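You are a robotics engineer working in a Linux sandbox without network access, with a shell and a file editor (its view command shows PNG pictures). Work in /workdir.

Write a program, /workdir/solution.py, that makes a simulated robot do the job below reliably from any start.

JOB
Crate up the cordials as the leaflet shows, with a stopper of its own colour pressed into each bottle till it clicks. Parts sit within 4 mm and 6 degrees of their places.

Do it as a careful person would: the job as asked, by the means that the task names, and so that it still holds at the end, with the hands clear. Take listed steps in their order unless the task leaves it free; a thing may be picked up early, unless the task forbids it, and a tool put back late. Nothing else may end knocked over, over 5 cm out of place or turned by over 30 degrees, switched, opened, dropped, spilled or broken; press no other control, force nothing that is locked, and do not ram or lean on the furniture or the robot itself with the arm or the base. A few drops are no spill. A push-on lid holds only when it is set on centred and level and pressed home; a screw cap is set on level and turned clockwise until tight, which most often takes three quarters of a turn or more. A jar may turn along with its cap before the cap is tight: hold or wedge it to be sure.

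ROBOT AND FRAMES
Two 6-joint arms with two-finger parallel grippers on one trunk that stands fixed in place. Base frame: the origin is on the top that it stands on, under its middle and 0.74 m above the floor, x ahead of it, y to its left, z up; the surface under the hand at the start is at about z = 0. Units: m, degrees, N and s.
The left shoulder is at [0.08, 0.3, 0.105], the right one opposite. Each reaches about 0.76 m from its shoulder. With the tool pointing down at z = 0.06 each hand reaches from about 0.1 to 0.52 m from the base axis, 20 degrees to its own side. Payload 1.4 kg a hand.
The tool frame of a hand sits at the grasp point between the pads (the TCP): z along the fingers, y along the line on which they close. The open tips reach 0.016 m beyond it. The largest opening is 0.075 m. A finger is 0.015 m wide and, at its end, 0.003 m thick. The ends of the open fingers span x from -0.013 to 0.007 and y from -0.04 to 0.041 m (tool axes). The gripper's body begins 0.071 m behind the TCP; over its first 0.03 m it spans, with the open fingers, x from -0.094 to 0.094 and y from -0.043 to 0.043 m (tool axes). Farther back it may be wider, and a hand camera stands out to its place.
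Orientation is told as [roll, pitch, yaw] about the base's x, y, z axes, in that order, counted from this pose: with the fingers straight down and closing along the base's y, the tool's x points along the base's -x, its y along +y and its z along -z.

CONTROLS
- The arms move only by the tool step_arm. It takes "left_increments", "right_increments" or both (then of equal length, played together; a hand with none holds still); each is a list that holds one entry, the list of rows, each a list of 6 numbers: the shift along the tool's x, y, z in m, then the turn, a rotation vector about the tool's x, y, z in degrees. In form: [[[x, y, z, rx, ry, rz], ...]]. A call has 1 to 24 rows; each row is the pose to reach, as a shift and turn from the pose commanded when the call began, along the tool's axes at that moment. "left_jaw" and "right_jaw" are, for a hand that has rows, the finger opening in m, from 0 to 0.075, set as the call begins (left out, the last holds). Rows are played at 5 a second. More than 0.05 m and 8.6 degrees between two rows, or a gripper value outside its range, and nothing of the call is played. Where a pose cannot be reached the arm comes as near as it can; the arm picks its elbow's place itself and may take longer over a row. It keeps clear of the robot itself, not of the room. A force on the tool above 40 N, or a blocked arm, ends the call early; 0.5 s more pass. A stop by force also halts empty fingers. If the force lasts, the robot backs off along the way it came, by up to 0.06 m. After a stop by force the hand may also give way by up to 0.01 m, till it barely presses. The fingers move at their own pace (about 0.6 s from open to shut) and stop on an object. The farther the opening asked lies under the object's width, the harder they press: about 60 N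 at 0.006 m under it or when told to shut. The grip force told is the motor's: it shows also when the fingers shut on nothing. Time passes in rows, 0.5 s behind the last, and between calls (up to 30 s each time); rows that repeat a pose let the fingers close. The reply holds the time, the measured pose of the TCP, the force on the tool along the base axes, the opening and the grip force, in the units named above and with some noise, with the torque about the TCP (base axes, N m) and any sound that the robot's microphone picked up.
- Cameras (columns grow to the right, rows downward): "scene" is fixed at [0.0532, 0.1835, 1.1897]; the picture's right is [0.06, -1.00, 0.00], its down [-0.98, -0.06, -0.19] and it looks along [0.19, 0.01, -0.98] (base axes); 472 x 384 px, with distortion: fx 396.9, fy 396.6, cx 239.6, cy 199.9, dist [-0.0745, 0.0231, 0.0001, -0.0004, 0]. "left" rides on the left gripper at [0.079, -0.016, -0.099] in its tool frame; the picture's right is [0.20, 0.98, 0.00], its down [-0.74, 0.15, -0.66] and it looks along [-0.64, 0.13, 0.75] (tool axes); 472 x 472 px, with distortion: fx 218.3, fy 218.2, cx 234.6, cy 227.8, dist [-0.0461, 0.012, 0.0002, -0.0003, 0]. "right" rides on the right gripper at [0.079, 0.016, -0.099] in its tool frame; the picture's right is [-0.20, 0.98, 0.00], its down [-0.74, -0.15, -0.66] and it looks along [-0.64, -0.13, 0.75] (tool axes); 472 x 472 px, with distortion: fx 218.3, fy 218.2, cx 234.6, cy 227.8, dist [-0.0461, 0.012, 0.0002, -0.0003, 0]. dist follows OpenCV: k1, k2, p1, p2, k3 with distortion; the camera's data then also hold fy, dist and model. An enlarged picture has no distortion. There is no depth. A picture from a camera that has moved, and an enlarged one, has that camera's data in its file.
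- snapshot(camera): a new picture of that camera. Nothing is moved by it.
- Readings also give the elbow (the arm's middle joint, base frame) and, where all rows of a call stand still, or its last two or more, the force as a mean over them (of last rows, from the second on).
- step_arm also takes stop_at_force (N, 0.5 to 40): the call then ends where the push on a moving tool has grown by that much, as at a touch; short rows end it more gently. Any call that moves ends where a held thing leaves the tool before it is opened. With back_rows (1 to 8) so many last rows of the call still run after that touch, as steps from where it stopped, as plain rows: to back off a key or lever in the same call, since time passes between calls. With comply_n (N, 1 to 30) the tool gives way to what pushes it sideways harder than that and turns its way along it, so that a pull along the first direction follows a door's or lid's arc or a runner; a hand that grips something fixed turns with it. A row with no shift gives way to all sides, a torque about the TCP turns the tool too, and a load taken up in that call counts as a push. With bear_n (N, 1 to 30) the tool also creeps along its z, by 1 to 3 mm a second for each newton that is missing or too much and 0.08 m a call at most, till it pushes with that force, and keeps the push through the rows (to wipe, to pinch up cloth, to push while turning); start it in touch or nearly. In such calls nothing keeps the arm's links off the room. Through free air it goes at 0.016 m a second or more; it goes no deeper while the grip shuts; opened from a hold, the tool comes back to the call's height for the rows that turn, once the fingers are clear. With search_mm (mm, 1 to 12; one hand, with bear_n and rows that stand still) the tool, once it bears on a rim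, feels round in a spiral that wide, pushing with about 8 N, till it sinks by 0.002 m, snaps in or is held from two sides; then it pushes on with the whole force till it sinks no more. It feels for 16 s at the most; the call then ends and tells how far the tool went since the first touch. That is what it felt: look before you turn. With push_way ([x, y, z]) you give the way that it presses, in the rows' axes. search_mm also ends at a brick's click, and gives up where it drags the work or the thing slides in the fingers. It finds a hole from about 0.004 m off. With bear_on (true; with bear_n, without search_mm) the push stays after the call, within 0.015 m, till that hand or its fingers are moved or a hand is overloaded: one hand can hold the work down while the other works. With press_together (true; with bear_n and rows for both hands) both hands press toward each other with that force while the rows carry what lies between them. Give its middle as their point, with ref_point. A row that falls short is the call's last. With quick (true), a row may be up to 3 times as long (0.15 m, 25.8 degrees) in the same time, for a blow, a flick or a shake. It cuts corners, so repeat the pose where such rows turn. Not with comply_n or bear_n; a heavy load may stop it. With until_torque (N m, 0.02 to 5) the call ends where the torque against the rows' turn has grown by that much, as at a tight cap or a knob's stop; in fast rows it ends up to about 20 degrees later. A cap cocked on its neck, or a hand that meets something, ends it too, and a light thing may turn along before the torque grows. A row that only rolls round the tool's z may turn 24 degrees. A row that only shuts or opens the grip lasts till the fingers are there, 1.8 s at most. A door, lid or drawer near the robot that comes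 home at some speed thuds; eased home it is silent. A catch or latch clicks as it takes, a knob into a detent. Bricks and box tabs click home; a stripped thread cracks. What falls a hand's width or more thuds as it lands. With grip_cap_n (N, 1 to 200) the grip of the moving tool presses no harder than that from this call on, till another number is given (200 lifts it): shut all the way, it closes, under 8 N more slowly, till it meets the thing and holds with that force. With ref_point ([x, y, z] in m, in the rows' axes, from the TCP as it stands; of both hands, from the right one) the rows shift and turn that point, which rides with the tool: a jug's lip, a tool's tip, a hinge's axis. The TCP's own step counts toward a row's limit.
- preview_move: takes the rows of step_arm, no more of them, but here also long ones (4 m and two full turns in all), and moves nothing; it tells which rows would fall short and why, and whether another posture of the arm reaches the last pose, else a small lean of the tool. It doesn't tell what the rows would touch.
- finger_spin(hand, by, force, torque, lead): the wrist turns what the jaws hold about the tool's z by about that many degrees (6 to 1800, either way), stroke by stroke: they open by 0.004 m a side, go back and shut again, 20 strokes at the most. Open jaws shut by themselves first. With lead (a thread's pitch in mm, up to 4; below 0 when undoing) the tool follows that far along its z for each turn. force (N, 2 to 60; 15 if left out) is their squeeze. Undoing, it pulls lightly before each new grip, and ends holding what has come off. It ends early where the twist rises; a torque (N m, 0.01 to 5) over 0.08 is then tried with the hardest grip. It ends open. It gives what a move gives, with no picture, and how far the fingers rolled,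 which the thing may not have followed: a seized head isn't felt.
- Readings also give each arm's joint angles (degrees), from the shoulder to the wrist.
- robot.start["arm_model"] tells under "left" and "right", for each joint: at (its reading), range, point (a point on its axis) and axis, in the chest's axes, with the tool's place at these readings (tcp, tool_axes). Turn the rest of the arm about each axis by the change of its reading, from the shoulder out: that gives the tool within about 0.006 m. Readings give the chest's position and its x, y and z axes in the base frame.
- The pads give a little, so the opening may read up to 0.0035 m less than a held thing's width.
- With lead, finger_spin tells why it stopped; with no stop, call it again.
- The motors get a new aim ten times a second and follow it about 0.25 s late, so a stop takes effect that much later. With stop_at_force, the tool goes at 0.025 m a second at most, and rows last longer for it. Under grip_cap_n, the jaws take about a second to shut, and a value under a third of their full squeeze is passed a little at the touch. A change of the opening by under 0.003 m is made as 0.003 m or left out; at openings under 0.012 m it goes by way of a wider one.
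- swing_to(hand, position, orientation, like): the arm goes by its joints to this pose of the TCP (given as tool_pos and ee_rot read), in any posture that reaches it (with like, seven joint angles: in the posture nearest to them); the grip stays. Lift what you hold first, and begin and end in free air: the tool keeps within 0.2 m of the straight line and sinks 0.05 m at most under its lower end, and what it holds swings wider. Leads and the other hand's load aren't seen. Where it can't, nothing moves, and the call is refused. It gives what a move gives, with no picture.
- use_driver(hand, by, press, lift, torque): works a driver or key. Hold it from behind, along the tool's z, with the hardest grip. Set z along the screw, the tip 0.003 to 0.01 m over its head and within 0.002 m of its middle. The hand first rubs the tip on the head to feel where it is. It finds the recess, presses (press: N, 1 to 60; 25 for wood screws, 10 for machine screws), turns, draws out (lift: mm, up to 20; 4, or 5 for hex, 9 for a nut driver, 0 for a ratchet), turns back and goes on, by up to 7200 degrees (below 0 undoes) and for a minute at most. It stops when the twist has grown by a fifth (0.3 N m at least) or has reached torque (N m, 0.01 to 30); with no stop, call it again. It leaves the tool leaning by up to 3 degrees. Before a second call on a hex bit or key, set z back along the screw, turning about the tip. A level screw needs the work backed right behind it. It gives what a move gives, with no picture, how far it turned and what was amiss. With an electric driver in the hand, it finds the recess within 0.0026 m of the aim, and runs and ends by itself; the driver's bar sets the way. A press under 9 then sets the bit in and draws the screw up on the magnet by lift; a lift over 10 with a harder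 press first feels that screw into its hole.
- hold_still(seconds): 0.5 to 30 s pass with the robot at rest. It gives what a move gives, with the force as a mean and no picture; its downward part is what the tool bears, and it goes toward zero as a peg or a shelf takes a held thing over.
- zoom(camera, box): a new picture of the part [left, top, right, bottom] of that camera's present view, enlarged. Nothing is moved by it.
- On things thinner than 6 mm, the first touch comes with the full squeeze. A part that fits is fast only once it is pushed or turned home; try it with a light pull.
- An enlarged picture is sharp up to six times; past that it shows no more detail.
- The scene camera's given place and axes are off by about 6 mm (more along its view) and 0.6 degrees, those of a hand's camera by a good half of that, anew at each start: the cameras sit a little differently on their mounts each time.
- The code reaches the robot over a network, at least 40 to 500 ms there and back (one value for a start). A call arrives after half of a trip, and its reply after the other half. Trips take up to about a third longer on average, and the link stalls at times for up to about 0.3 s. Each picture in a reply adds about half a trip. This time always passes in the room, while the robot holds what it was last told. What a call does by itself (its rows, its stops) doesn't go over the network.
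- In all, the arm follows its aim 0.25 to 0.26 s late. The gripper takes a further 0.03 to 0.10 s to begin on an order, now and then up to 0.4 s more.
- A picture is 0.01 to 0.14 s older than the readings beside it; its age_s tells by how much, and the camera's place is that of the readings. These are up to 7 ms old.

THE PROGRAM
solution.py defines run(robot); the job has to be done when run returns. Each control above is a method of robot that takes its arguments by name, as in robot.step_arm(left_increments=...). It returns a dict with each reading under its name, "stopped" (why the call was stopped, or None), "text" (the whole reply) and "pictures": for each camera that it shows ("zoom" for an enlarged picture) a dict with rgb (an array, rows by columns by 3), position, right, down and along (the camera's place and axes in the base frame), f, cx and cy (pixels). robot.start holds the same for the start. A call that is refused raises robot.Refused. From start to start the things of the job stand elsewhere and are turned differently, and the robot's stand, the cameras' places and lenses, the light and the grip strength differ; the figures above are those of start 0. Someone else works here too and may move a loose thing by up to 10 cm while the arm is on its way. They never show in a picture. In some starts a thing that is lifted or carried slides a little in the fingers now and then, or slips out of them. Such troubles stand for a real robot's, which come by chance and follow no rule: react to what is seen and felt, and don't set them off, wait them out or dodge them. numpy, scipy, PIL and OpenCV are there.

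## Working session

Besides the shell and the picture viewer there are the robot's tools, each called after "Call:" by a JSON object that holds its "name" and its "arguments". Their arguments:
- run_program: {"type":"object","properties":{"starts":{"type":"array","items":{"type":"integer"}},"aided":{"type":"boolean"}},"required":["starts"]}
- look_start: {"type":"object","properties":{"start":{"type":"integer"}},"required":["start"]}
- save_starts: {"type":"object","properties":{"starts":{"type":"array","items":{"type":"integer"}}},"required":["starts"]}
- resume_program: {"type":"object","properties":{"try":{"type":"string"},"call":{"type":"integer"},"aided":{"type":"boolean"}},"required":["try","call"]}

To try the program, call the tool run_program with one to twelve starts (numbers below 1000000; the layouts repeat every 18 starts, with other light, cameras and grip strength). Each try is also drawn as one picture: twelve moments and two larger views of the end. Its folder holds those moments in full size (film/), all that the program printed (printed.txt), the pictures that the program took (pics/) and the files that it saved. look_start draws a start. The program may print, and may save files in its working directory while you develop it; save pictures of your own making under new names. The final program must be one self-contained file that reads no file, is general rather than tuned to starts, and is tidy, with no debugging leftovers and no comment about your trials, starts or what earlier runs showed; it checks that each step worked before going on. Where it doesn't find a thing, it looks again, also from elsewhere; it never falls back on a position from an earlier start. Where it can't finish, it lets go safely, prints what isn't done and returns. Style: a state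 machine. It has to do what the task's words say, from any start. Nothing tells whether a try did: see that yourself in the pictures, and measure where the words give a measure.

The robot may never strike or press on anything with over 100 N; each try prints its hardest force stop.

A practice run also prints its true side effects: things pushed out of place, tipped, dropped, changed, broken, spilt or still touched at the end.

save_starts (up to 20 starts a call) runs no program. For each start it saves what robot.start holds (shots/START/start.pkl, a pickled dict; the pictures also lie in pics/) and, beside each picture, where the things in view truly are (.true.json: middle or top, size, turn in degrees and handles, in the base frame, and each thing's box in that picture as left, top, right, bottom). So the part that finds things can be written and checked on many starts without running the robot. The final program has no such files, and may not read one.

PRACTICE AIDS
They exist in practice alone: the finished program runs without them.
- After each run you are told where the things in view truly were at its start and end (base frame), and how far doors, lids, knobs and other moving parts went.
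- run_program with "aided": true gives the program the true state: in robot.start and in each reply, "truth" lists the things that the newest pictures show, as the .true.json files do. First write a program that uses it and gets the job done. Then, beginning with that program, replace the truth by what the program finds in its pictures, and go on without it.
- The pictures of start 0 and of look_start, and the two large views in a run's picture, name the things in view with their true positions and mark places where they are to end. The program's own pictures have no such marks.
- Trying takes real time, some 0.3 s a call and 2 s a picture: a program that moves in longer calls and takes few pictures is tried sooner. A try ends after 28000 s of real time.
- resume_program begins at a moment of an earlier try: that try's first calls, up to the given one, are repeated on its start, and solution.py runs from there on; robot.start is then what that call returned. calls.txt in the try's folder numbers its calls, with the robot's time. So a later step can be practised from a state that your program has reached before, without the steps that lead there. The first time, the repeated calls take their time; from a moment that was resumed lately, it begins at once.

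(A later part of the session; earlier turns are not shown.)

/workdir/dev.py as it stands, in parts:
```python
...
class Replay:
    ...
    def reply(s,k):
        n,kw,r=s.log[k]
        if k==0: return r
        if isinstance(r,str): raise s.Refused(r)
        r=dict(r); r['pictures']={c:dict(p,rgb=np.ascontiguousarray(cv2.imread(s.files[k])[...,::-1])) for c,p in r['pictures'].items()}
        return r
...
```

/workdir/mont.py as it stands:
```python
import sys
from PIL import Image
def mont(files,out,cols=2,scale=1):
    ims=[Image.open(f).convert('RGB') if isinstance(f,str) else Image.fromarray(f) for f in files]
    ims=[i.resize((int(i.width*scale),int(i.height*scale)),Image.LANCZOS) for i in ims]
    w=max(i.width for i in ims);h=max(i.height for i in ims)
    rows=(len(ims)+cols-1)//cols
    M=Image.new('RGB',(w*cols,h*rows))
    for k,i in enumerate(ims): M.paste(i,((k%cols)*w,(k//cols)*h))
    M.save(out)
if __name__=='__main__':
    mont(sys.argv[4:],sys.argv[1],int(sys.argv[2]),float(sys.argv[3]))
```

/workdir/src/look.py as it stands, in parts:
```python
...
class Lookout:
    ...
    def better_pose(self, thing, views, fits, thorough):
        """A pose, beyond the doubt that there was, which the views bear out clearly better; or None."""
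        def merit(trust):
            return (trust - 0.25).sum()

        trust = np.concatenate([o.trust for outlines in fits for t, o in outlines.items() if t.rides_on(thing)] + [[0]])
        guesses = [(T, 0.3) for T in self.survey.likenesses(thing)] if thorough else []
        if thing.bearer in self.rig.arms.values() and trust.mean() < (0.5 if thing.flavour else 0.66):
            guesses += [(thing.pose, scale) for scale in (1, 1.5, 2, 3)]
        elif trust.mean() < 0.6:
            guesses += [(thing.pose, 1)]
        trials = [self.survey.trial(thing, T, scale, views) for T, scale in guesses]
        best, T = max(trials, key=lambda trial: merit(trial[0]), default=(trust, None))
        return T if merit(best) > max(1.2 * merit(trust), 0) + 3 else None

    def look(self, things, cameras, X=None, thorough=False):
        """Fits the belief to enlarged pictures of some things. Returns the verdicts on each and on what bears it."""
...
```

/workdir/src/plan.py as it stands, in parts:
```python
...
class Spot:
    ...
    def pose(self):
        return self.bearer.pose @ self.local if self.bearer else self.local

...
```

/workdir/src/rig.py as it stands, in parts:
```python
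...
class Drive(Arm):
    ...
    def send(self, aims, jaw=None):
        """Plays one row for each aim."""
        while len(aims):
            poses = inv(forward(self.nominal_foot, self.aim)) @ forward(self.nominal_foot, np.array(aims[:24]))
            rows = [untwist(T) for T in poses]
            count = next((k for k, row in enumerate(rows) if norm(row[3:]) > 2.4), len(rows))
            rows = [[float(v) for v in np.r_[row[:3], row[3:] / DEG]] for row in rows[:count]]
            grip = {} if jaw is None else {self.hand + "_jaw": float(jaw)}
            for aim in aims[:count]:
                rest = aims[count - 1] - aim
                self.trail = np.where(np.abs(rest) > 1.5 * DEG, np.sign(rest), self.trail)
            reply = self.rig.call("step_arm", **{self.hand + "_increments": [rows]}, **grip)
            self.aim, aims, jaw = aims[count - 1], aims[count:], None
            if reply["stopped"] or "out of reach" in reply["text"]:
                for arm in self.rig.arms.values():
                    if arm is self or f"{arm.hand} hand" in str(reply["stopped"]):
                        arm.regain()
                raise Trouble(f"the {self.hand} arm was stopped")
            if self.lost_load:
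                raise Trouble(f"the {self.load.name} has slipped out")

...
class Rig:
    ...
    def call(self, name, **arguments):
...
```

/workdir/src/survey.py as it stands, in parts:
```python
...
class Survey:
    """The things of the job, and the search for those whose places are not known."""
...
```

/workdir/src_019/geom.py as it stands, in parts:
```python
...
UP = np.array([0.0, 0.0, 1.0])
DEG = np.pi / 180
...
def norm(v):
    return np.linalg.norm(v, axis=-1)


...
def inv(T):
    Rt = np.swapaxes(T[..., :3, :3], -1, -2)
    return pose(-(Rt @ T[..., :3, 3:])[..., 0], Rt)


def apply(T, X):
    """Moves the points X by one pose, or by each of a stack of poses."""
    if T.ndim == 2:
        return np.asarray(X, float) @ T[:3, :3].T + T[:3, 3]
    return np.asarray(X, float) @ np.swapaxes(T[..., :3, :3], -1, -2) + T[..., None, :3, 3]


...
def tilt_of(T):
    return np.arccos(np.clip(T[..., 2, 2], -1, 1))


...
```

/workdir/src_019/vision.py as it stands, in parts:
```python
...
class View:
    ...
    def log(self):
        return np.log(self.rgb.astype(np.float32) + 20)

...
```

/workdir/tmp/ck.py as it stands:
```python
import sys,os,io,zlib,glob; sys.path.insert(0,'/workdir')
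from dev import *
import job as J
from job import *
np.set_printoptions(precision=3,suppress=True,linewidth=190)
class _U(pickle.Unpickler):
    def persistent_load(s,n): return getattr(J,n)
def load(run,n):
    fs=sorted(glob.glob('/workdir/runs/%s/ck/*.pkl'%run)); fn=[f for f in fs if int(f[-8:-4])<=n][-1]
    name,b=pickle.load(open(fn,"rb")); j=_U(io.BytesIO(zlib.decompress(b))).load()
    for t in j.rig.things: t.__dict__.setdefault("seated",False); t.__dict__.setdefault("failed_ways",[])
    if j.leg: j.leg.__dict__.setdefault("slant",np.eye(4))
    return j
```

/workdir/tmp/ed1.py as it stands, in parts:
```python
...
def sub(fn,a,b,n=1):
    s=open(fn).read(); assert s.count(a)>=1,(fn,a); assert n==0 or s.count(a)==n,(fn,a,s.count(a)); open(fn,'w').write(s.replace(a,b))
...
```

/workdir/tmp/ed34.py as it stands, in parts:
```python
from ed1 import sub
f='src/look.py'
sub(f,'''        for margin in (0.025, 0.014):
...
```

```bash
cd /workdir; sed -n 190,331p src/survey.py; grep -n "class Replay" -A40 tmp/*.py | head -70
```

```text
class Survey:
    """The things of the job, and the search for those whose places are not known."""

    def __init__(self, rig):
        self.rig, belief = rig, rig.belief
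        self.leaflet, self.crate, self.rack, self.block = self.furniture = [
            Thing(belief, shape.__name__.lower(), shape()) for shape in (Leaflet, Crate, Rack, Block)]
        self.dividers = [Thing(belief, "long divider", Divider(0.171, (-Crate.row, Crate.row), True))]
        self.dividers += [Thing(belief, "short divider", Divider(0.112, (0,), False)) for _ in range(2)]
        for divider, y in zip(self.dividers, (Rack.pitch, 0, -Rack.pitch)):
            divider.put(pose((0, y, Rack.floor)), spread([0.002, 0.0005, 0.0002], np.radians([1, 0.1, 0.3])), self.rack)
        self.bottles = [Thing(belief, "bottle", Bottle(flavour), flavour) for flavour in HUES for _ in range(2)]
        self.stoppers = [Thing(belief, "stopper", Stopper(flavour), flavour) for flavour in HUES for _ in range(2)]
        rig.things = self.furniture + self.dividers + self.bottles + self.stoppers
        self.chances = np.exp(-norm(TABLE_POINTS - [0.35, 0, 0]) ** 4 / 0.6 ** 4)
        self.unproven, self.refuted = set(), []

    def loose(self):
        """The things that the job still needs and that stand on the table by themselves."""
        racked = any(divider.bearer is self.rack for divider in self.dividers)
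        things = [self.crate] + [self.rack] * racked + self.bottles + self.stoppers
        return [thing for thing in things if thing.bearer is None]

    def missing(self):
        return [thing for thing in self.loose() if not thing.found]

    def lose(self, thing):
        """Gives up the belief in a thing's pose. It is likeliest to be found near where it was."""
        self.chances += np.exp(-norm(TABLE_POINTS - thing.middle * [1, 1, 0]) ** 2 / 0.15 ** 2) + 0.05
        self.refuted += [(thing.name, thing.middle)] * (thing in self.unproven)
        self.unproven.discard(thing)
        thing.put(thing.pose, 0)
        thing.found = False

    def family(self, thing):
        return [other for other in self.rig.things if other.found and other.rides_on(thing)]

    def whole_scene(self):
        """The scene camera's view of the table, put together from enlarged parts."""
        lens = self.rig.lenses["scene"]
        middles = [lens.size * (u, v) for u in (0.2, 0.5, 0.8) for v in (0.2, 0.5, 0.8)]
        uv = lens.pixels(TABLE_POINTS)
        return stitched([self.rig.picture("scene", middle, 0.2 * lens.size[0]) for middle in middles
                         if (np.abs(uv - middle) < 0.17 * lens.size).all(1).any()])

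    @staticmethod
    def suppose(thing, T, scale):
        thing.put(T, spread([0, 0, 0.0001], np.radians([0.05, 0.05, 0])), thing.bearer)
        thing.loosen(scale)

    def trial(self, thing, T, scale, views):
        """Fits a guess to some views and takes it back. Returns the trust in each sample, and the fitted pose."""
        saved, found = self.rig.belief.save(), thing.found
        self.suppose(thing, T, scale)
        trust = [outline.trust for view in views for outline in self.rig.fit(view, self.family(thing)).values()]
        T, thing.found = thing.pose, found
        self.rig.belief.restore(saved)
        return np.concatenate(trust + [[0]]), T

    @staticmethod
    def likenesses(thing):
        """Other poses in which a bottle or stopper on the table would look much the same from afar."""
        shape, T = thing.shape, thing.pose
        if thing.bearer or thing.kind != "stopper" and T[2, 2] > 0.9:
            return []
        if thing.kind == "bottle":
            return [pose(apply(T, UP * 0.0695)) @ turn(2, np.pi) @ pose(-apply(T, UP * 0.0695)) @ T]
        head = UP * 0.022
        poses = [turn(2, yaw) @ rest for rest in shape.rests for yaw in np.arange(12 if abs(rest[2, 2]) < 0.9 else 1) * np.pi / 6]
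        return [pose((apply(T, head) - apply(M, head)) * [1, 1, 0]) @ M for M in poses]

    def accept(self, thing, T, view):
        """Takes a guess, which tells nothing about the camera that it was made with."""
        covariance = self.rig.belief.covariance.copy()
        self.suppose(thing, T, 0.4)
        self.rig.fit(view, self.family(thing))
        self.rig.belief.covariance = covariance
        self.suppose(thing, thing.pose, 1)
        thing.place.loosen(spread([0.04, 0.04, 0], 0), inv(thing.pose) @ pose(thing.middle))
        self.rig.fit(view, self.family(thing), search=False)
        self.unproven.add(thing)

    def vacant(self, thing, T):
        """Whether nothing known stands where the thing's middle would be, and it was not lost from just there."""
        middle = apply(T, UP * thing.shape.height / 2)[None]
        if any(name == thing.name and norm(place - middle[0]) < 0.012 for name, place in self.refuted):
            return False
        return all(other.shape.distance(apply(inv(other.pose), middle))[0] > 0 and norm(other.middle - middle[0]) > 0.02
                   for other in self.rig.known() if other is not thing)

    def find_furniture(self, thing, paints):
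        edges = thing.shape.marks(0.02)
        for divider in self.dividers:
            if divider.bearer is thing:
                M = divider.place.value
                edges += [np.c_[apply(M, e[:, :3]), e[:, 3:6] @ M[:3, :3].T, e[:, 6:9] @ M[:3, :3].T, e[:, 9:]]
                          for e in divider.shape.marks(0.015)[::2]]
        edges = np.concatenate(edges)
        edges[:, 2] = np.round(edges[:, 2] / 0.002) * 0.002
        guesses = [T for merit, T in Marks(paints).search(edges) if merit > 0.6 and self.vacant(thing, T)]
        trials = [(self.trial(thing, T, 0.4, [paints.view])[0], T) for T in guesses]
        trials = [(trust.sum(), T) for trust, T in trials if trust.sum() > 25 and trust.mean() > 0.5]
        if trials:
            self.accept(thing, max(trials, key=lambda trial: trial[0])[1], paints.view)

    def guesses(self, thing, paints):
        """Poses in which the thing may rest, each with how much its paint and its edges speak for it."""
        for T, shown, whole in filter(None, [paints.search(thing, rest, self.rig.rng) for rest in thing.shape.rests]):
            if shown > 0.25 * whole and self.vacant(thing, T):
                fallen, support = T[2, 2] < 0.9, self.trial(thing, T, 0.4, [paints.view])[0].mean()
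                yield shown * (1 - 0.15 * fallen) * np.clip(shown / whole + 3 * support - 1.3 - 0.3 * fallen, 0, 0.5), T

    def find_painted(self, things, paints):
        """Finds missing bottles or stoppers, the most telling first."""
        best = {}
        while True:
            wanted = {thing.flavour: thing for thing in things if not thing.found}
            for flavour in sorted(wanted.keys() - best.keys()):
                best[flavour] = max(self.guesses(wanted[flavour], paints), key=lambda guess: guess[0], default=(0, None))
            flavour = max(wanted, key=lambda name: best[name][0], default=None)
            if flavour is None or not best[flavour][0]:
                return
            thing, T = wanted[flavour], best.pop(flavour)[1]
            if self.vacant(thing, T):
                self.accept(thing, T, paints.view)
                paints.strike(thing)

    def search(self, paints):
        """Looks for all that is missing in a view."""
        for thing in self.furniture:
            if not thing.found:
                self.find_furniture(thing, paints)
        for thing in self.rig.known():
            if thing.flavour or thing is self.leaflet:
                paints.strike(thing)
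        for things in (self.bottles, self.stoppers):
            self.find_painted(things, paints)
        Y = apply(paints.back, TABLE_POINTS)
        seen = (Y[:, 2] > 0.05) & (paints.sample(paints.open, paints.view.project(Y)) > 0)
        self.chances[seen] *= 0.4
```

```bash
cd /workdir; ./lg 021_start55 405 470 | grep -v "fit scene 0\|fit right 0\|fit left 0" | head -70
```

```text
 406 fit right bottle n81 s0.79 err[-9.1 14.6 -1.9] tilt 0.4/0
 406 fit left bottle n56 s0.40 err[-8.2 15.3 -1.7] tilt 0.4/0
 406 fit scene bottle n39 s0.44 err[-9.5 14.7 -1.4] tilt 0.6/0
 406 CHOOSE
 406 APPROACH rhubarb bottle [ 354.8 -253.4 82.5] right lean 52 [ 0. 0. 153.] price 1.3 to [498.5 10.7 7.9]
 409 go right [ 6. -29. 26. -48. 4. 3.] miss [-1.2 1. 0.9]
 412 go right [ 6. -31. 36. -56. 4. 3.] miss [-0.9 0. 1.4]
 412 REACH
 413 fit right bottle n102 s0.71 err[-7.5 12.5 -0.5] tilt 0.1/0
 414 glide r miss [-0.2 -0.4 2.5] push 0.0 F [1. 0. 1.] jaw 55.8 tilt 0.6
 415 fit right bottle n110 s0.62 err[-6.6 11.8 -0.5] tilt 0.1/0
 416 glide r miss [-0. 0.5 -1.8] push 0.0 F [0. 1. 2.] jaw 55.8 tilt 0.2
 416 GRASP
 417 LIFT
 418 glide r miss [ 0.6 0.9 -0.6] h 18.4 push 0.0 F [-2. -0. -7.] jaw 25.5 tilt 0.4
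 419 fit right bottle n105 s0.17 err[ 4.6 13.7 17.9] tilt 0.7/2 miss [-144.9 -262.7 18.4]
 419 NEG rhubarb bottle right seen 1.00 match -0.15 n105 s0.17 err[ 4.6 13.7 17.9] tilt 0.7/2
 419 TROUBLE the rhubarb bottle is not seen in the fingers
 419 RECOVER
 419 LIFT
 420 glide r miss [ 2. -0. 0.2] h 20.6 push 0.0 F [-2. 0. -7.] jaw 25.5 tilt 0.1
 421 fit right bottle n105 s0.17 err[ 4.9 14.3 17. ] tilt 0.6/2 miss [-143.6 -262.1 20.6]
 421 NEG rhubarb bottle right seen 1.00 match -0.13 n105 s0.17 err[ 4.9 14.3 17. ] tilt 0.6/2
 421 TROUBLE the rhubarb bottle is not seen in the fingers
 421 RECOVER
 421 LIFT
 422 glide r miss [ 2. -0.2 -0. ] h 22.6 push 0.0 F [-2. 1. -6.] jaw 25.5 tilt 0.0
 423 fit right bottle n105 s0.17 err[ 4.5 14.3 17.1] tilt 0.6/2 miss [-141.9 -262.1 22.7]
 423 NEG rhubarb bottle right seen 1.00 match -0.15 n105 s0.17 err[ 4.5 14.3 17.1] tilt 0.6/2
 423 TROUBLE the rhubarb bottle is not seen in the fingers
 423 RECOVER
 423 LIFT
 424 glide r miss [ 1.2 -0.1 0.4] h 25.1 push 0.0 F [-1. 1. -6.] jaw 25.5 tilt 0.0
 425 fit right bottle n105 s0.17 err[ 4.5 14.4 17.6] tilt 0.7/2 miss [-141. -262. 25.2]
 425 NEG rhubarb bottle right seen 1.00 match -0.15 n105 s0.17 err[ 4.5 14.4 17.6] tilt 0.7/2
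 425 TROUBLE the rhubarb bottle is not seen in the fingers
 425 RECOVER
 425 LIFT
 426 glide r miss [ 1.1 -0. 0.7] h 27.9 push 0.0 F [-3. 0. -6.] jaw 25.2 tilt 0.1
 427 fit right bottle n104 s0.17 err[ 4.2 14.3 17.6] tilt 0.6/2 miss [-140.2 -262. 28.1]
 427 NEG rhubarb bottle right seen 1.00 match -0.15 n104 s0.17 err[ 4.2 14.3 17.6] tilt 0.6/2
 427 TROUBLE the rhubarb bottle is not seen in the fingers
 427 RECOVER
 427 LIFT
 428 glide r miss [ 1.3 -0.2 -0.2] h 29.9 push 0.0 F [-2. -0. -7.] jaw 25.2 tilt 0.1
 429 fit right bottle n105 s0.17 err[ 4.9 14.3 17.3] tilt 0.6/2 miss [-139.5 -262.1 29.9]
 429 NEG rhubarb bottle right seen 1.00 match -0.15 n105 s0.17 err[ 4.9 14.3 17.3] tilt 0.6/2
 429 TROUBLE the rhubarb bottle is not seen in the fingers
 429 RECOVER
 429 LIFT
 430 glide r miss [1.6 0. 0.7] h 32.6 push 0.0 F [-3. -1. -7.] jaw 25.2 tilt 0.1
 431 fit right bottle n101 s0.16 err[ 4.8 14.3 17.2] tilt 0.6/2 miss [-138.6 -262.1 32.7]
 431 NEG rhubarb bottle right seen 1.00 match -0.15 n101 s0.16 err[ 4.8 14.3 17.2] tilt 0.6/2
 431 TROUBLE the rhubarb bottle is not seen in the fingers
 431 RECOVER
 431 LIFT
 432 glide r miss [1.5 0. 0.7] h 35.4 push 0.0 F [-2. 0. -6.] jaw 25.2 tilt 0.0
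 433 fit right bottle n105 s0.18 err[ 4.9 14.3 17.8] tilt 0.7/2 miss [-137.6 -262.1 35.4]
 433 NEG rhubarb bottle right seen 1.00 match -0.13 n105 s0.18 err[ 4.9 14.3 17.8] tilt 0.7/2
 433 TROUBLE the rhubarb bottle is not seen in the fingers
 433 RECOVER
 433 LIFT
 434 glide r miss [1.7 0.1 1. ] h 38.4 push 0.0 F [-2. 0. -7.] jaw 25.2 tilt 0.2
 435 fit right bottle n104 s0.17 err[ 5. 14.3 17.1] tilt 0.6/2 miss [-136.4 -262.1 38.7]
 435 NEG rhubarb bottle right seen 1.00 match -0.13 n104 s0.17 err[ 5. 14.3 17.1] tilt 0.6/2
 435 TROUBLE the rhubarb bottle is not seen in the fingers
 435 GIVE_UP
 436 glide r miss [3. 0.2 0.8] h 34.5 push 0.0 F [ 3. 0. -1.] jaw 25.2 tilt 0.4
 437 glide r miss [ 2.5 -0.5 0.6] h 29.3 push 0.0 F [ 2. 1. -1.] jaw 25.2 tilt 0.4
 438 glide r miss [ 2.9 -1.2 1.2] h 24.9 push 0.0 F [3. 0. 0.] jaw 25.2 tilt 0.4
```

```bash
cd /workdir; grep -n "class Replay" -A32 dev.py; cat src/geom.py | sed -n 1,134p | grep -n "def " ; ls runs/021_start55/ck | tr '\n' ' ' | tail -c 400
```

```text
88:class Replay:
89-    class Refused(Exception): pass
90-    def __init__(s,run,strict=True):
91-        s.dir=sorted(glob.glob(f'/workdir/runs/{run}'))[-1]; s.log=pickle.load(open(s.dir+'/rec.pkl','rb')); s.start=s.log[0][2]; s.k=0; s.strict=strict
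92-        import os
93-        fs=sorted((f for f in glob.glob(s.dir+'/pics/*.png') if not os.path.basename(f).startswith('000_')),key=lambda f:int(os.path.basename(f).split('_')[0]))
94-        s.files=dict(zip([k for k,l in enumerate(s.log) if k and not isinstance(l[2],str) and l[2]['pictures']],fs))
95-    def reply(s,k):
96-        n,kw,r=s.log[k]
97-        if k==0: return r
98-        if isinstance(r,str): raise s.Refused(r)
99-        r=dict(r); r['pictures']={c:dict(p,rgb=np.ascontiguousarray(cv2.imread(s.files[k])[...,::-1])) for c,p in r['pictures'].items()}
100-        return r
101-    def __getattr__(s,name):
102-        def f(**kw):
103-            s.k+=1
104-            if s.k>=len(s.log): raise SystemExit('end of log')
105-            if s.log[s.k][0]!=name or kw.get('camera')!=s.log[s.k][1].get('camera'): raise SystemExit(f'diverged at {s.k}: {name} vs {s.log[s.k][0]}')
106-            return s.reply(s.k)
107-        return f
16:def norm(v):
20:def unit(v):
25:def wrap(angle, period=2 * np.pi):
29:def skew(v):
33:def rot(v):
38:def rotvec(R):
46:def pose(p=(0, 0, 0), R=np.eye(3)):
54:def turn(axis, angle):
66:def flat_pose(x, y, yaw=0.0, z=0.0):
70:def lifted(T, height):
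74:def inv(T):
79:def apply(T, X):
86:def twist(x):
91:def untwist(T):
95:def adjoint(T):
103:def orthonormal(R):
108:def yaw_of(T):
112:def tilt_of(T):
116:def from_rpy(rpy):
121:def to_rpy(R):
127:def tool_pose(p, heading, lean):
132:def spread(shift, angle):
0004.pkl 0058.pkl 0088.pkl 0154.pkl 0184.pkl 0243.pkl 0299.pkl 0351.pkl 0406.pkl 0419.pkl 0421.pkl 0423.pkl 0425.pkl 0427.pkl 0429.pkl 0431.pkl 0433.pkl 
```

```bash
cd /workdir; cat tmp/trace.py | head -150; cat tmp/recorder.py | head -60
```

```text
# ---- dev trace
import functools as _ft, pickle as _pk, os as _os
np.set_printoptions(precision=1, suppress=True, linewidth=220)
_log = open('log.txt', 'w'); _S = {'t': 0, 'truth': [], 'job': None, 'n': 0, 'pic': 0, 'seen': {}, 'stop': None}; _marks = []; _verd = []
def note(*a): print('%4d %4.0fs' % (_S['n'], _S['t']), *a, file=_log, flush=True)
_FL = dict(purple='plum', yellow='apple', pink='rhubarb', plum='plum', apple='apple', rhubarb='rhubarb')
def _tname(x):
    n = x['name'].split(); return n[-1] if n[-1] in ('crate', 'rack', 'block', 'leaflet') else x['name'] if n[-1] == 'divider' else _FL.get(n[0], '') + ' ' + n[-1]
def _near(t):
    xs = [x for x in _S['truth'] if _tname(x) == t.name]
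    return min(xs, key=lambda x: norm(x['centre'] - t.middle)) if xs and t.known else None
def _err(t):
    x = _near(t); return '' if x is None else 'err%s tilt %.1f/%.0f' % ((t.middle - x['centre']) * 1e3, tilt_of(t.pose) / DEG, x.get('tilt', -1))
def _wrap(cls, name, after):
    f = getattr(cls, name)
    @_ft.wraps(f)
    def g(self, *a, **k):
        r = f(self, *a, **k); after(self, r, *a, **k); return r
    setattr(cls, name, g)
def _cam(rig, view): return next(n for n, l in rig.lenses.items() if l.camera == view.camera)
def _call(rig, r, name, **k):
    _S['n'] += 1; _S['t'] = r.get('time_s', _S['t']); _S['pic'] += len(r.get('pictures', {})); _S['force'] = {h: r.get(h + '_ft_force') for h in HANDS}
    if r.get('pictures') and 'truth' in r:
        _S['truth'] = r['truth']['things'] if isinstance(r['truth'], dict) else r['truth']
        for x in _S['truth']:
            old = _S['seen'].setdefault(x['name'], []); c = np.array(x['centre']); held = any(a.load and a.load.name == _tname(x) for a in rig.arms.values()) or _S['job'].leg and _S['job'].leg.thing.name == _tname(x) and _S['state'] in ('verify', 'release')
            if all(norm(c - o) > 0.007 for o in old):
                if _S['t'] > 100 and not held: note('TRUTH NEW', x['name'], c * 1e3, x.get('yaw'), x.get('tilt'))
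                old.append(c)
    if r.get('stopped'): note('STOPPED', r['stopped'][:150])
    for l in r['text'].splitlines():
        if any(w in l for w in ('sound', 'click', 'thud', 'heard', 'reach')): note('TEXT', l[:150])
_wrap(Rig, 'call', _call)
def _fit(rig, r, view, wanted=None, search=True):
    j = _S['job']; cam = _cam(rig, view)
    if wanted: return
    _marks.append((_S['n'], cam, {t.name + str(k): (o.uv, o.trust) for k, (t, o) in enumerate(r.items()) if hasattr(o, 'trust')}))
    if j.leg and view.focal[0] not in (rig.lenses[cam].focal[0],):
        ts = [j.leg.thing] + ([j.leg.target.bearer] if j.leg.target.bearer and j.leg.arm.load else [])
        s = ' | '.join('%s n%d s%.2f %s' % (t.kind, len(r[t].edge), r[t].support, _err(t)) for t in ts if t in r)
        if j.leg.arm.load: s += ' miss %s' % (j.leg.arm.miss(j.setting_pose(), j.key_points()).mean(0) * 1e3)
        note('  fit', cam, s)
    else: note('  fit', cam, ' '.join('%.2f' % o.support for o in r.values()))
_wrap(Rig, 'fit', _fit)
def _verdict(l, r, thing, outlines, paints):
    o = outlines.get(thing); x = _near(thing); a = paints.agreement(thing, l.rig.known(), l.rig.balls()) if thing.flavour else (0, 0)
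    _verd.append(dict(n=_S['n'], state=_S['state'], cam=_cam(l.rig, paints.view), f=paints.view.focal[0], name=thing.name, v=r, seen=a[0], match=a[1], ne=len(o.edge) if o else 0, sup=o.support if o else 0, err=None if x is None else thing.middle - x['centre'], tilt=(tilt_of(thing.pose) / DEG, x and x.get('tilt')), bearer=type(thing.bearer).__name__, pos=thing.middle))
    if r < 0: note('  NEG', thing.name, _cam(l.rig, paints.view), 'seen %.2f match %.2f' % a, 'n%d s%.2f' % (_verd[-1]['ne'], _verd[-1]['sup']), _err(thing))
_wrap(Lookout, 'verdict', _verdict)
_wrap(Lookout, 'better_pose', lambda l, r, t, *a: r is not None and note('  BETTER', t.name, untwist(inv(t.pose) @ r) * np.repeat([1e3, 1 / DEG], 3), _err(t)))
_wrap(Survey, 'accept', lambda s, r, t, T, view: note('  FOUND', t.name, _cam(s.rig, view), t.middle * 1e3, _err(t)))
_wrap(Survey, 'lose', lambda s, r, t: note('  LOST', t.name, t.middle * 1e3))
def _glide(arm, r, T, *a, **k):
    j = _S['job']; P = j.key_points() if arm.load else np.zeros((1, 3))
    note('    glide', arm.hand[0], 'miss', arm.miss(T, P).mean(0) * 1e3, 'h %.1f' % (j.height() * 1e3) if arm.load else '', 'push %.1f' % arm.push, 'F', np.round(_S['force'][arm.hand]), 'jaw %.1f' % (arm.jaw * 1e3), 'tilt %.1f' % (norm(rotvec((inv(T) @ arm.pose)[:3, :3])) / DEG))
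_wrap(Drive, 'glide', _glide)
_wrap(Pilot, 'go', lambda p, r, arm, q, *a, **k: note('   go', arm.hand, (q / DEG).round(), 'miss', arm.miss(forward(arm.foot.value, q), np.zeros((1, 3)))[0] * 1e3))
def _state(name):
    f = getattr(Job, name)
    @_ft.wraps(f)
    def g(self, *a):
        _S['job'] = self; l = self.leg; _S['state'] = name
        note(name.upper(), *([l.thing.name, l.thing.middle * 1e3, l.arm.hand, 'lean %.0f' % (np.arctan2(l.hold.tool[0, 2], -l.hold.tool[2, 2]) / DEG), l.hold.point * 1e3, 'price %.1f' % l.price, 'to', l.target.pose[:3, 3] * 1e3] if name == 'approach' else []))
        if name == 'choose' and not self.legs:
            for t in self.rig.things: note('  THING', t.name, t.middle * 1e3 if t.known else 'MISSING', _err(t), 'unproven' * (t in self.survey.unproven))
            for a_ in self.rig.arms.values(): note('   zero', a_.zero.value / DEG, 'mount', untwist(inv(a_.nominal_mount) @ a_.mount.value) * np.repeat([1e3, 1 / DEG], 3), 'sd', np.sqrt(np.diag(self.rig.belief.covariance)[a_.mount.rows][:3]) * 1e3)
        if name in ('choose', 'recover', 'search'):
            robot, self.rig.robot = self.rig.robot, None; _os.makedirs('ck', exist_ok=True)
            try: _pk.dump((name, _dump(self)), open('ck/%04d.pkl' % _S['n'], 'wb'))
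            except Exception as e: note('ck failed', repr(e))
            self.rig.robot = robot
        if _S['stop'] and _S['stop'](self, name): return None
        try: return f(self, *a)
        except Trouble as e: note('TROUBLE', e); raise
    setattr(Job, name, g)
class _P(_pk.Pickler):
    def persistent_id(s, o): return o.__name__ if isinstance(o, type) and globals().get(o.__name__) is o and o.__module__ == Job.__module__ else None
class _U(_pk.Unpickler):
    def persistent_load(s, n): return globals()[n]
def _dump(job):
    import io, zlib; b = io.BytesIO(); rgb = {n: l.rgb for n, l in job.rig.lenses.items()}
    for l in job.rig.lenses.values(): l.rgb = None
    try: _P(b, 4).dump(job)
    finally:
        for n, l in job.rig.lenses.items(): l.rgb = rgb[n]
    return zlib.compress(b.getvalue(), 1)
def _load(fn):
    import io, zlib; name, b = _pk.load(open(fn, 'rb')); return name, _U(io.BytesIO(zlib.decompress(b))).load()
for _n in 'prepare search choose approach reach grasp draw lift carry align lower press release verify recover trace inspect give_up report'.split():
    if hasattr(Job, _n): _state(_n)
_run0 = run
def run(robot):
    try: _run0(robot)
    finally:
        _pk.dump(_marks, open('marks.pkl', 'wb')); _pk.dump(_verd, open('verd.pkl', 'wb')); print('pictures', _S['pic'], 'time', _S['t'], 'rss', __import__('resource').getrusage(0).ru_maxrss // 1024)


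# ---- dev recorder
import pickle as _pickle, time as _time, traceback as _tb
class _Rec:
    def __init__(s, robot):
        s._r = robot; s.start = robot.start; s.Refused = robot.Refused; s.log = [('start', {}, robot.start)]
    def __getattr__(s, name):
        def f(**kw):
            try: r = getattr(s._r, name)(**kw)
            except s.Refused as e:
                s.log.append((name, kw, str(e))); raise
            c = dict(r); c['pictures'] = {k: {a: b for a, b in p.items() if a != 'rgb'} for k, p in r.get('pictures', {}).items()}
            s.log.append((name, kw, c)); return r
        return f
_run = run
def run(robot):
    r = _Rec(robot); t = _time.process_time()
    try: _run(r)
    except Exception as e: print('CRASH', repr(e), [(f.name, f.lineno) for f in _tb.extract_tb(e.__traceback__) if f.name not in ('g', 'f', 'run')])
    finally:
        _pickle.dump(r.log, open('rec.pkl', 'wb')); print('calls', len(r.log), 'cpu %.0f' % (_time.process_time() - t))
```

```bash
cd /workdir; ./lg 021_start58 268 325 | grep -v "fit scene 0\|fit right 0\|fit left 0" | head -90
```

```text
 268 go left [-23. 1. -22. -8. -31. -66.] miss [-0.5 -0.8 -1.3]
 270 go right [-40. -16. 10. -25. -17. -24.] miss [-0.2 -0.4 -0.4]
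 271 NEG apple bottle scene seen 0.42 match -0.23 n0 s0.00 err[-2.1 -5.9 -0.6] tilt 0.1/0
 273 fit left bottle n42 s0.61 err[-1.5 -5.2 -0.4] tilt 0.0/0
 273 fit right bottle n93 s0.44 err[-1.5 -5.2 -0.4] tilt 0.0/0
 275 go right [-40. -18. 21. -34. -17. -24.] miss [ 0.3 0.9 -0.9]
 275 REACH
 276 fit right bottle n108 s0.57 err[-1.5 -4.5 -0.4] tilt 0.1/0
 277 glide r miss [-0.1 -0.1 -0.7] push 0.0 F [-3. 0. -3.] jaw 56.2 tilt 0.4
 278 glide r miss [-0.2 0.2 0.7] push 0.0 F [ 1. -2. 3.] jaw 56.2 tilt 0.2
 279 fit right bottle n67 s0.62 err[-1.7 -4.4 -0.4] tilt 0.1/0
 280 glide r miss [-0.5 0.7 0.2] push 0.0 F [ 1. -0. 1.] jaw 56.2 tilt 0.4
 280 GRASP
 281 LIFT
 282 glide r miss [ 1.4 -1.5 0. ] h 19.2 push 0.0 F [-1. -0. -5.] jaw 25.5 tilt 0.4
 283 fit right bottle n78 s0.17 err[ 0.6 -10.8 17.6] tilt 0.3/2 miss [-221.9 -430.8 20.2]
 283 NEG plum bottle right seen 0.71 match 0.15 n78 s0.17 err[ 0.6 -10.8 17.6] tilt 0.3/2
 283 TROUBLE the plum bottle is not seen in the fingers
 283 RECOVER
 283 LIFT
 284 glide r miss [ 1.7 -0.5 0.2] h 22.4 push 0.0 F [-2. 1. -7.] jaw 25.5 tilt 0.4
 285 fit right bottle n76 s0.27 err[ 0.7 -6.1 16.8] tilt 3.6/2 miss [-219. -419.6 20.6]
 285 BETTER plum bottle [-25.9 3. -8.2 1.1 15.5 -0.3] err[ 0.7 -6.1 16.8] tilt 3.6/2
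 285 fit right bottle n65 s0.38 err[1.6 1.5 9.4] tilt 21.9/2 miss [-221.7 -386.5 19. ]
 286 CARRY
 290 go right [ 29. 2. -2. -57. -1. 1.] miss [ 0.6 0.8 -0.4]
 290 ALIGN
 294 fit right bottle n97 s0.20 err[-13.8 -3.1 4.5] tilt 0.3/20 miss [ 0.6 1.6 103.1]
 294 fit left bottle n80 s0.14 err[-13.6 -2.8 4.5] tilt 0.3/20 | crate n161 s0.82 err[-1.9 -3.3 -0.3] tilt 0.1/0 miss [ 0.8 1.1 103.1]
 294 fit scene crate n60 s0.74 err[-1.8 -3.9 -0.3] tilt 0.1/0 miss [ 0.6 1.6 103.1]
 294 BETTER plum bottle [ 42.9 -13.4 -11.2 -4. -16.3 -1.4] err[-13.7 -2.9 4.5] tilt 0.3/20
 294 fit right bottle n109 s0.45 err[ 5.5 -0.2 -9. ] tilt 17.2/20 miss [43.2 11.4 93.3]
 294 fit left bottle n79 s0.11 err[ 5.7 0. -9. ] tilt 17.2/20 | crate n171 s0.80 err[-2. -3.2 -0.3] tilt 0.1/0 miss [43.5 10.8 93.3]
 294 fit scene crate n63 s0.73 err[-1.8 -3.9 -0.3] tilt 0.1/0 miss [43.1 11.4 93.3]
 294 TROUBLE the plum bottle is far off its target
 294 RECOVER
 294 LIFT
 295 glide r miss [1.7 1.6 2.9] h 100.9 push 0.0 F [-3. -2. -7.] jaw 25.5 tilt 0.7
 296 fit right bottle n132 s0.40 err[ 6.3 0.2 -9.2] tilt 18.2/21 miss [ 45. 13.5 100.6]
 296 BETTER plum bottle [-3.7 -0.4 9.7 -0.4 -2.7 1. ] err[ 6.3 0.2 -9.2] tilt 18.2/21
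 296 fit right bottle n139 s0.58 err[-3. -3.9 -2.5] tilt 21.0/21 miss [ 39.3 10.6 108.7]
 297 CARRY
 299 go right [ 27. 33. -55. -14. 3. 0.] miss [-2.8 2.6 0.5]
 299 ALIGN
 303 fit right bottle n134 s0.56 err[-1.1 -4.4 -0.6] tilt 0.1/0 | crate n9 s0.50 err[-0.1 -4.2 -0.3] tilt 0.1/0 miss [-2.9 1.4 92. ]
 303 fit left bottle n78 s0.53 err[-1.7 -4.9 -0.5] tilt 0.3/0 | crate n159 s0.81 err[-1.4 -3.8 -0.3] tilt 0.1/0 miss [-3.2 1.1 92.2]
 303 fit scene bottle n11 s0.32 err[-1.8 -5.3 -0.6] tilt 0.2/0 | crate n81 s0.76 err[-1.7 -4.1 -0.3] tilt 0.1/0 miss [-3. 1. 92.1]
 304 glide r miss [0.6 0.8 0.4] h 92.4 push 0.0 F [3. 2. 0.] jaw 25.5 tilt 0.3
 305 glide r miss [-0.9 0.5 1.6] h 93.6 push 0.0 F [-1. -1. -4.] jaw 25.5 tilt 0.2
 306 glide r miss [0.7 1.2 0.6] h 92.6 push 0.0 F [5. 3. 1.] jaw 25.5 tilt 0.2
 307 glide r miss [-3.2 -1.1 -1.7] h 90.3 push 0.0 F [4. 1. 0.] jaw 25.5 tilt 0.4
 308 glide r miss [-0.4 -0.3 0.5] h 92.5 push 0.0 F [-5. -3. -7.] jaw 25.5 tilt 0.3
 311 fit right bottle n130 s0.55 err[-0.8 -4.8 -0. ] tilt 0.2/0 miss [ 0.6 -1.5 91.7]
 311 fit left bottle n79 s0.52 err[-1.2 -5. 0.4] tilt 0.2/0 | crate n154 s0.88 err[-1.9 -3.9 -0.3] tilt 0.1/0 miss [-0.2 -2. 92. ]
 311 fit scene bottle n14 s0.39 err[-1.3 -5.3 0.3] tilt 0.2/0 | crate n82 s0.77 err[-2. -4.2 -0.3] tilt 0.1/0 miss [-0.1 -2. 92. ]
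 312 glide r miss [ 1.9 -1.2 -0.4] h 91.6 push 0.0 F [5. 2. 2.] jaw 25.5 tilt 0.3
 313 glide r miss [ 0.7 -2.4 -0.8] h 91.2 push 0.0 F [-2. -2. -5.] jaw 25.5 tilt 0.5
 314 glide r miss [-0.5 1.5 -1.6] h 90.4 push 0.0 F [ 4. 1. -0.] jaw 25.5 tilt 0.2
 315 glide r miss [-2.2 0.7 -2.8] h 89.2 push 0.0 F [-3. -2. -6.] jaw 25.5 tilt 0.5
 316 glide r miss [-2.2 0.7 -0.4] h 91.6 push 0.0 F [-5. -2. -8.] jaw 25.5 tilt 0.5
 316 LOWER
 317 glide r miss [-0.4 -0.4 1.6] h 88.3 push 0.0 F [5. 3. 2.] jaw 25.5 tilt 0.0
 318 glide r miss [2.1 0.3 0.5] h 82.1 push 0.0 F [ 3. 2. -1.] jaw 25.5 tilt 0.4
 319 glide r miss [0.6 0.5 0.8] h 69.8 push 0.0 F [5. 3. 2.] jaw 25.5 tilt 0.3
 320 glide r miss [1. 1.2 1.8] h 65.8 push 0.0 F [6. 3. 1.] jaw 25.5 tilt 0.3
 321 glide r miss [0.6 0.6 0.7] h 59.7 push 0.0 F [5. 3. 1.] jaw 25.5 tilt 0.3
 322 glide r miss [0.8 0.4 1. ] h 36.0 push 0.0 F [ 3. 2. -1.] jaw 25.5 tilt 0.3
 323 glide r miss [0.2 1.4 2. ] h 13.0 push 0.0 F [ 4. 2. -1.] jaw 25.5 tilt 0.2
 324 glide r miss [0.3 1. 0.4] h 3.4 push 0.0 F [ 4. 2. -1.] jaw 25.5 tilt 0.1
 325 glide r miss [0.2 0.9 1.2] h -0.8 push 0.0 F [ 4. 2. -1.] jaw 25.5 tilt 0.2
```

```bash
cd /workdir; cp -r src src_021; cat > tmp/ed30.py <<'EOF'
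from ed1 import sub
sub('src/survey.py','''    def accept(self, thing, T, view):''','''    @staticmethod
    def slides(thing):
        """Poses of a held thing after it has slid down between the pads."""
        across = thing.bearer.pose[:3, 1]
        aside = np.cross(across, UP)
        return [pose(np.cross(across, aside) * down + aside * side) @ thing.pose
                for down in (0.009, 0.018, 0.027) for side in (-0.01, 0, 0.01)]

    def accept(self, thing, T, view):''')
sub('src/look.py','''            guesses += [(thing.pose, scale) for scale in (1, 1.5, 2, 3)]
''','''            guesses += [(thing.pose, scale) for scale in (1, 1.5, 2, 3)]
            guesses += [(T, 1) for T in self.survey.slides(thing) if trust.mean() < 0.35]
''')
EOF
./py tmp/ed30.py
cat > tmp/t30.py <<'EOF'
from ck import *
import time
for run,n in (('021_start55',419),('021_start58',283)):
    j=load(run,n); R=Replay(run); j.rig.robot=R
    leg=j.leg; arm=leg.arm; th=leg.thing
    # replay the glide reply, then look
    R.k=n
    print([ (k,R.log[k][0]) for k in range(n,n+4)])
    j.rig.call('step_arm')
    t=time.process_time()
    print(Survey.slides(th)[0][:3,3]-th.pose[:3,3])
    v=j.lookout.look([th],(arm.hand,'scene'))
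    tr=R.reply(R.k)['truth']; tr=tr['things'] if isinstance(tr,dict) else tr
    x=min([x for x in tr if 'bottle' in x['name']],key=lambda x:norm(np.array(x['centre'])-th.middle))
    print(v[th], (th.middle-x['centre'])*1e3, tilt_of(th.pose)/DEG, x.get('tilt'), time.process_time()-t)
    print('slid',(apply(th.place.value,leg.hold.point)-apply(inv(leg.hold.tool),leg.hold.point))*1e3)
EOF
./py tmp/t30.py
```

```text
[(419, 'zoom'), (420, 'step_arm'), (421, 'zoom'), (422, 'step_arm')]
[-0.01  -0.003 -0.009]
[1] [-7.506 11.48  -0.983] 3.565247455561162 2 0.8949347809999999
slid [18.587 -0.36   2.936]
[(283, 'zoom'), (284, 'step_arm'), (285, 'zoom'), (286, 'snapshot')]
[-0.002  0.01  -0.009]
[1] [-2.482 -4.778  0.224] 2.1959600845278926 2 0.804614288
slid [13.468 -0.121 13.302]
```

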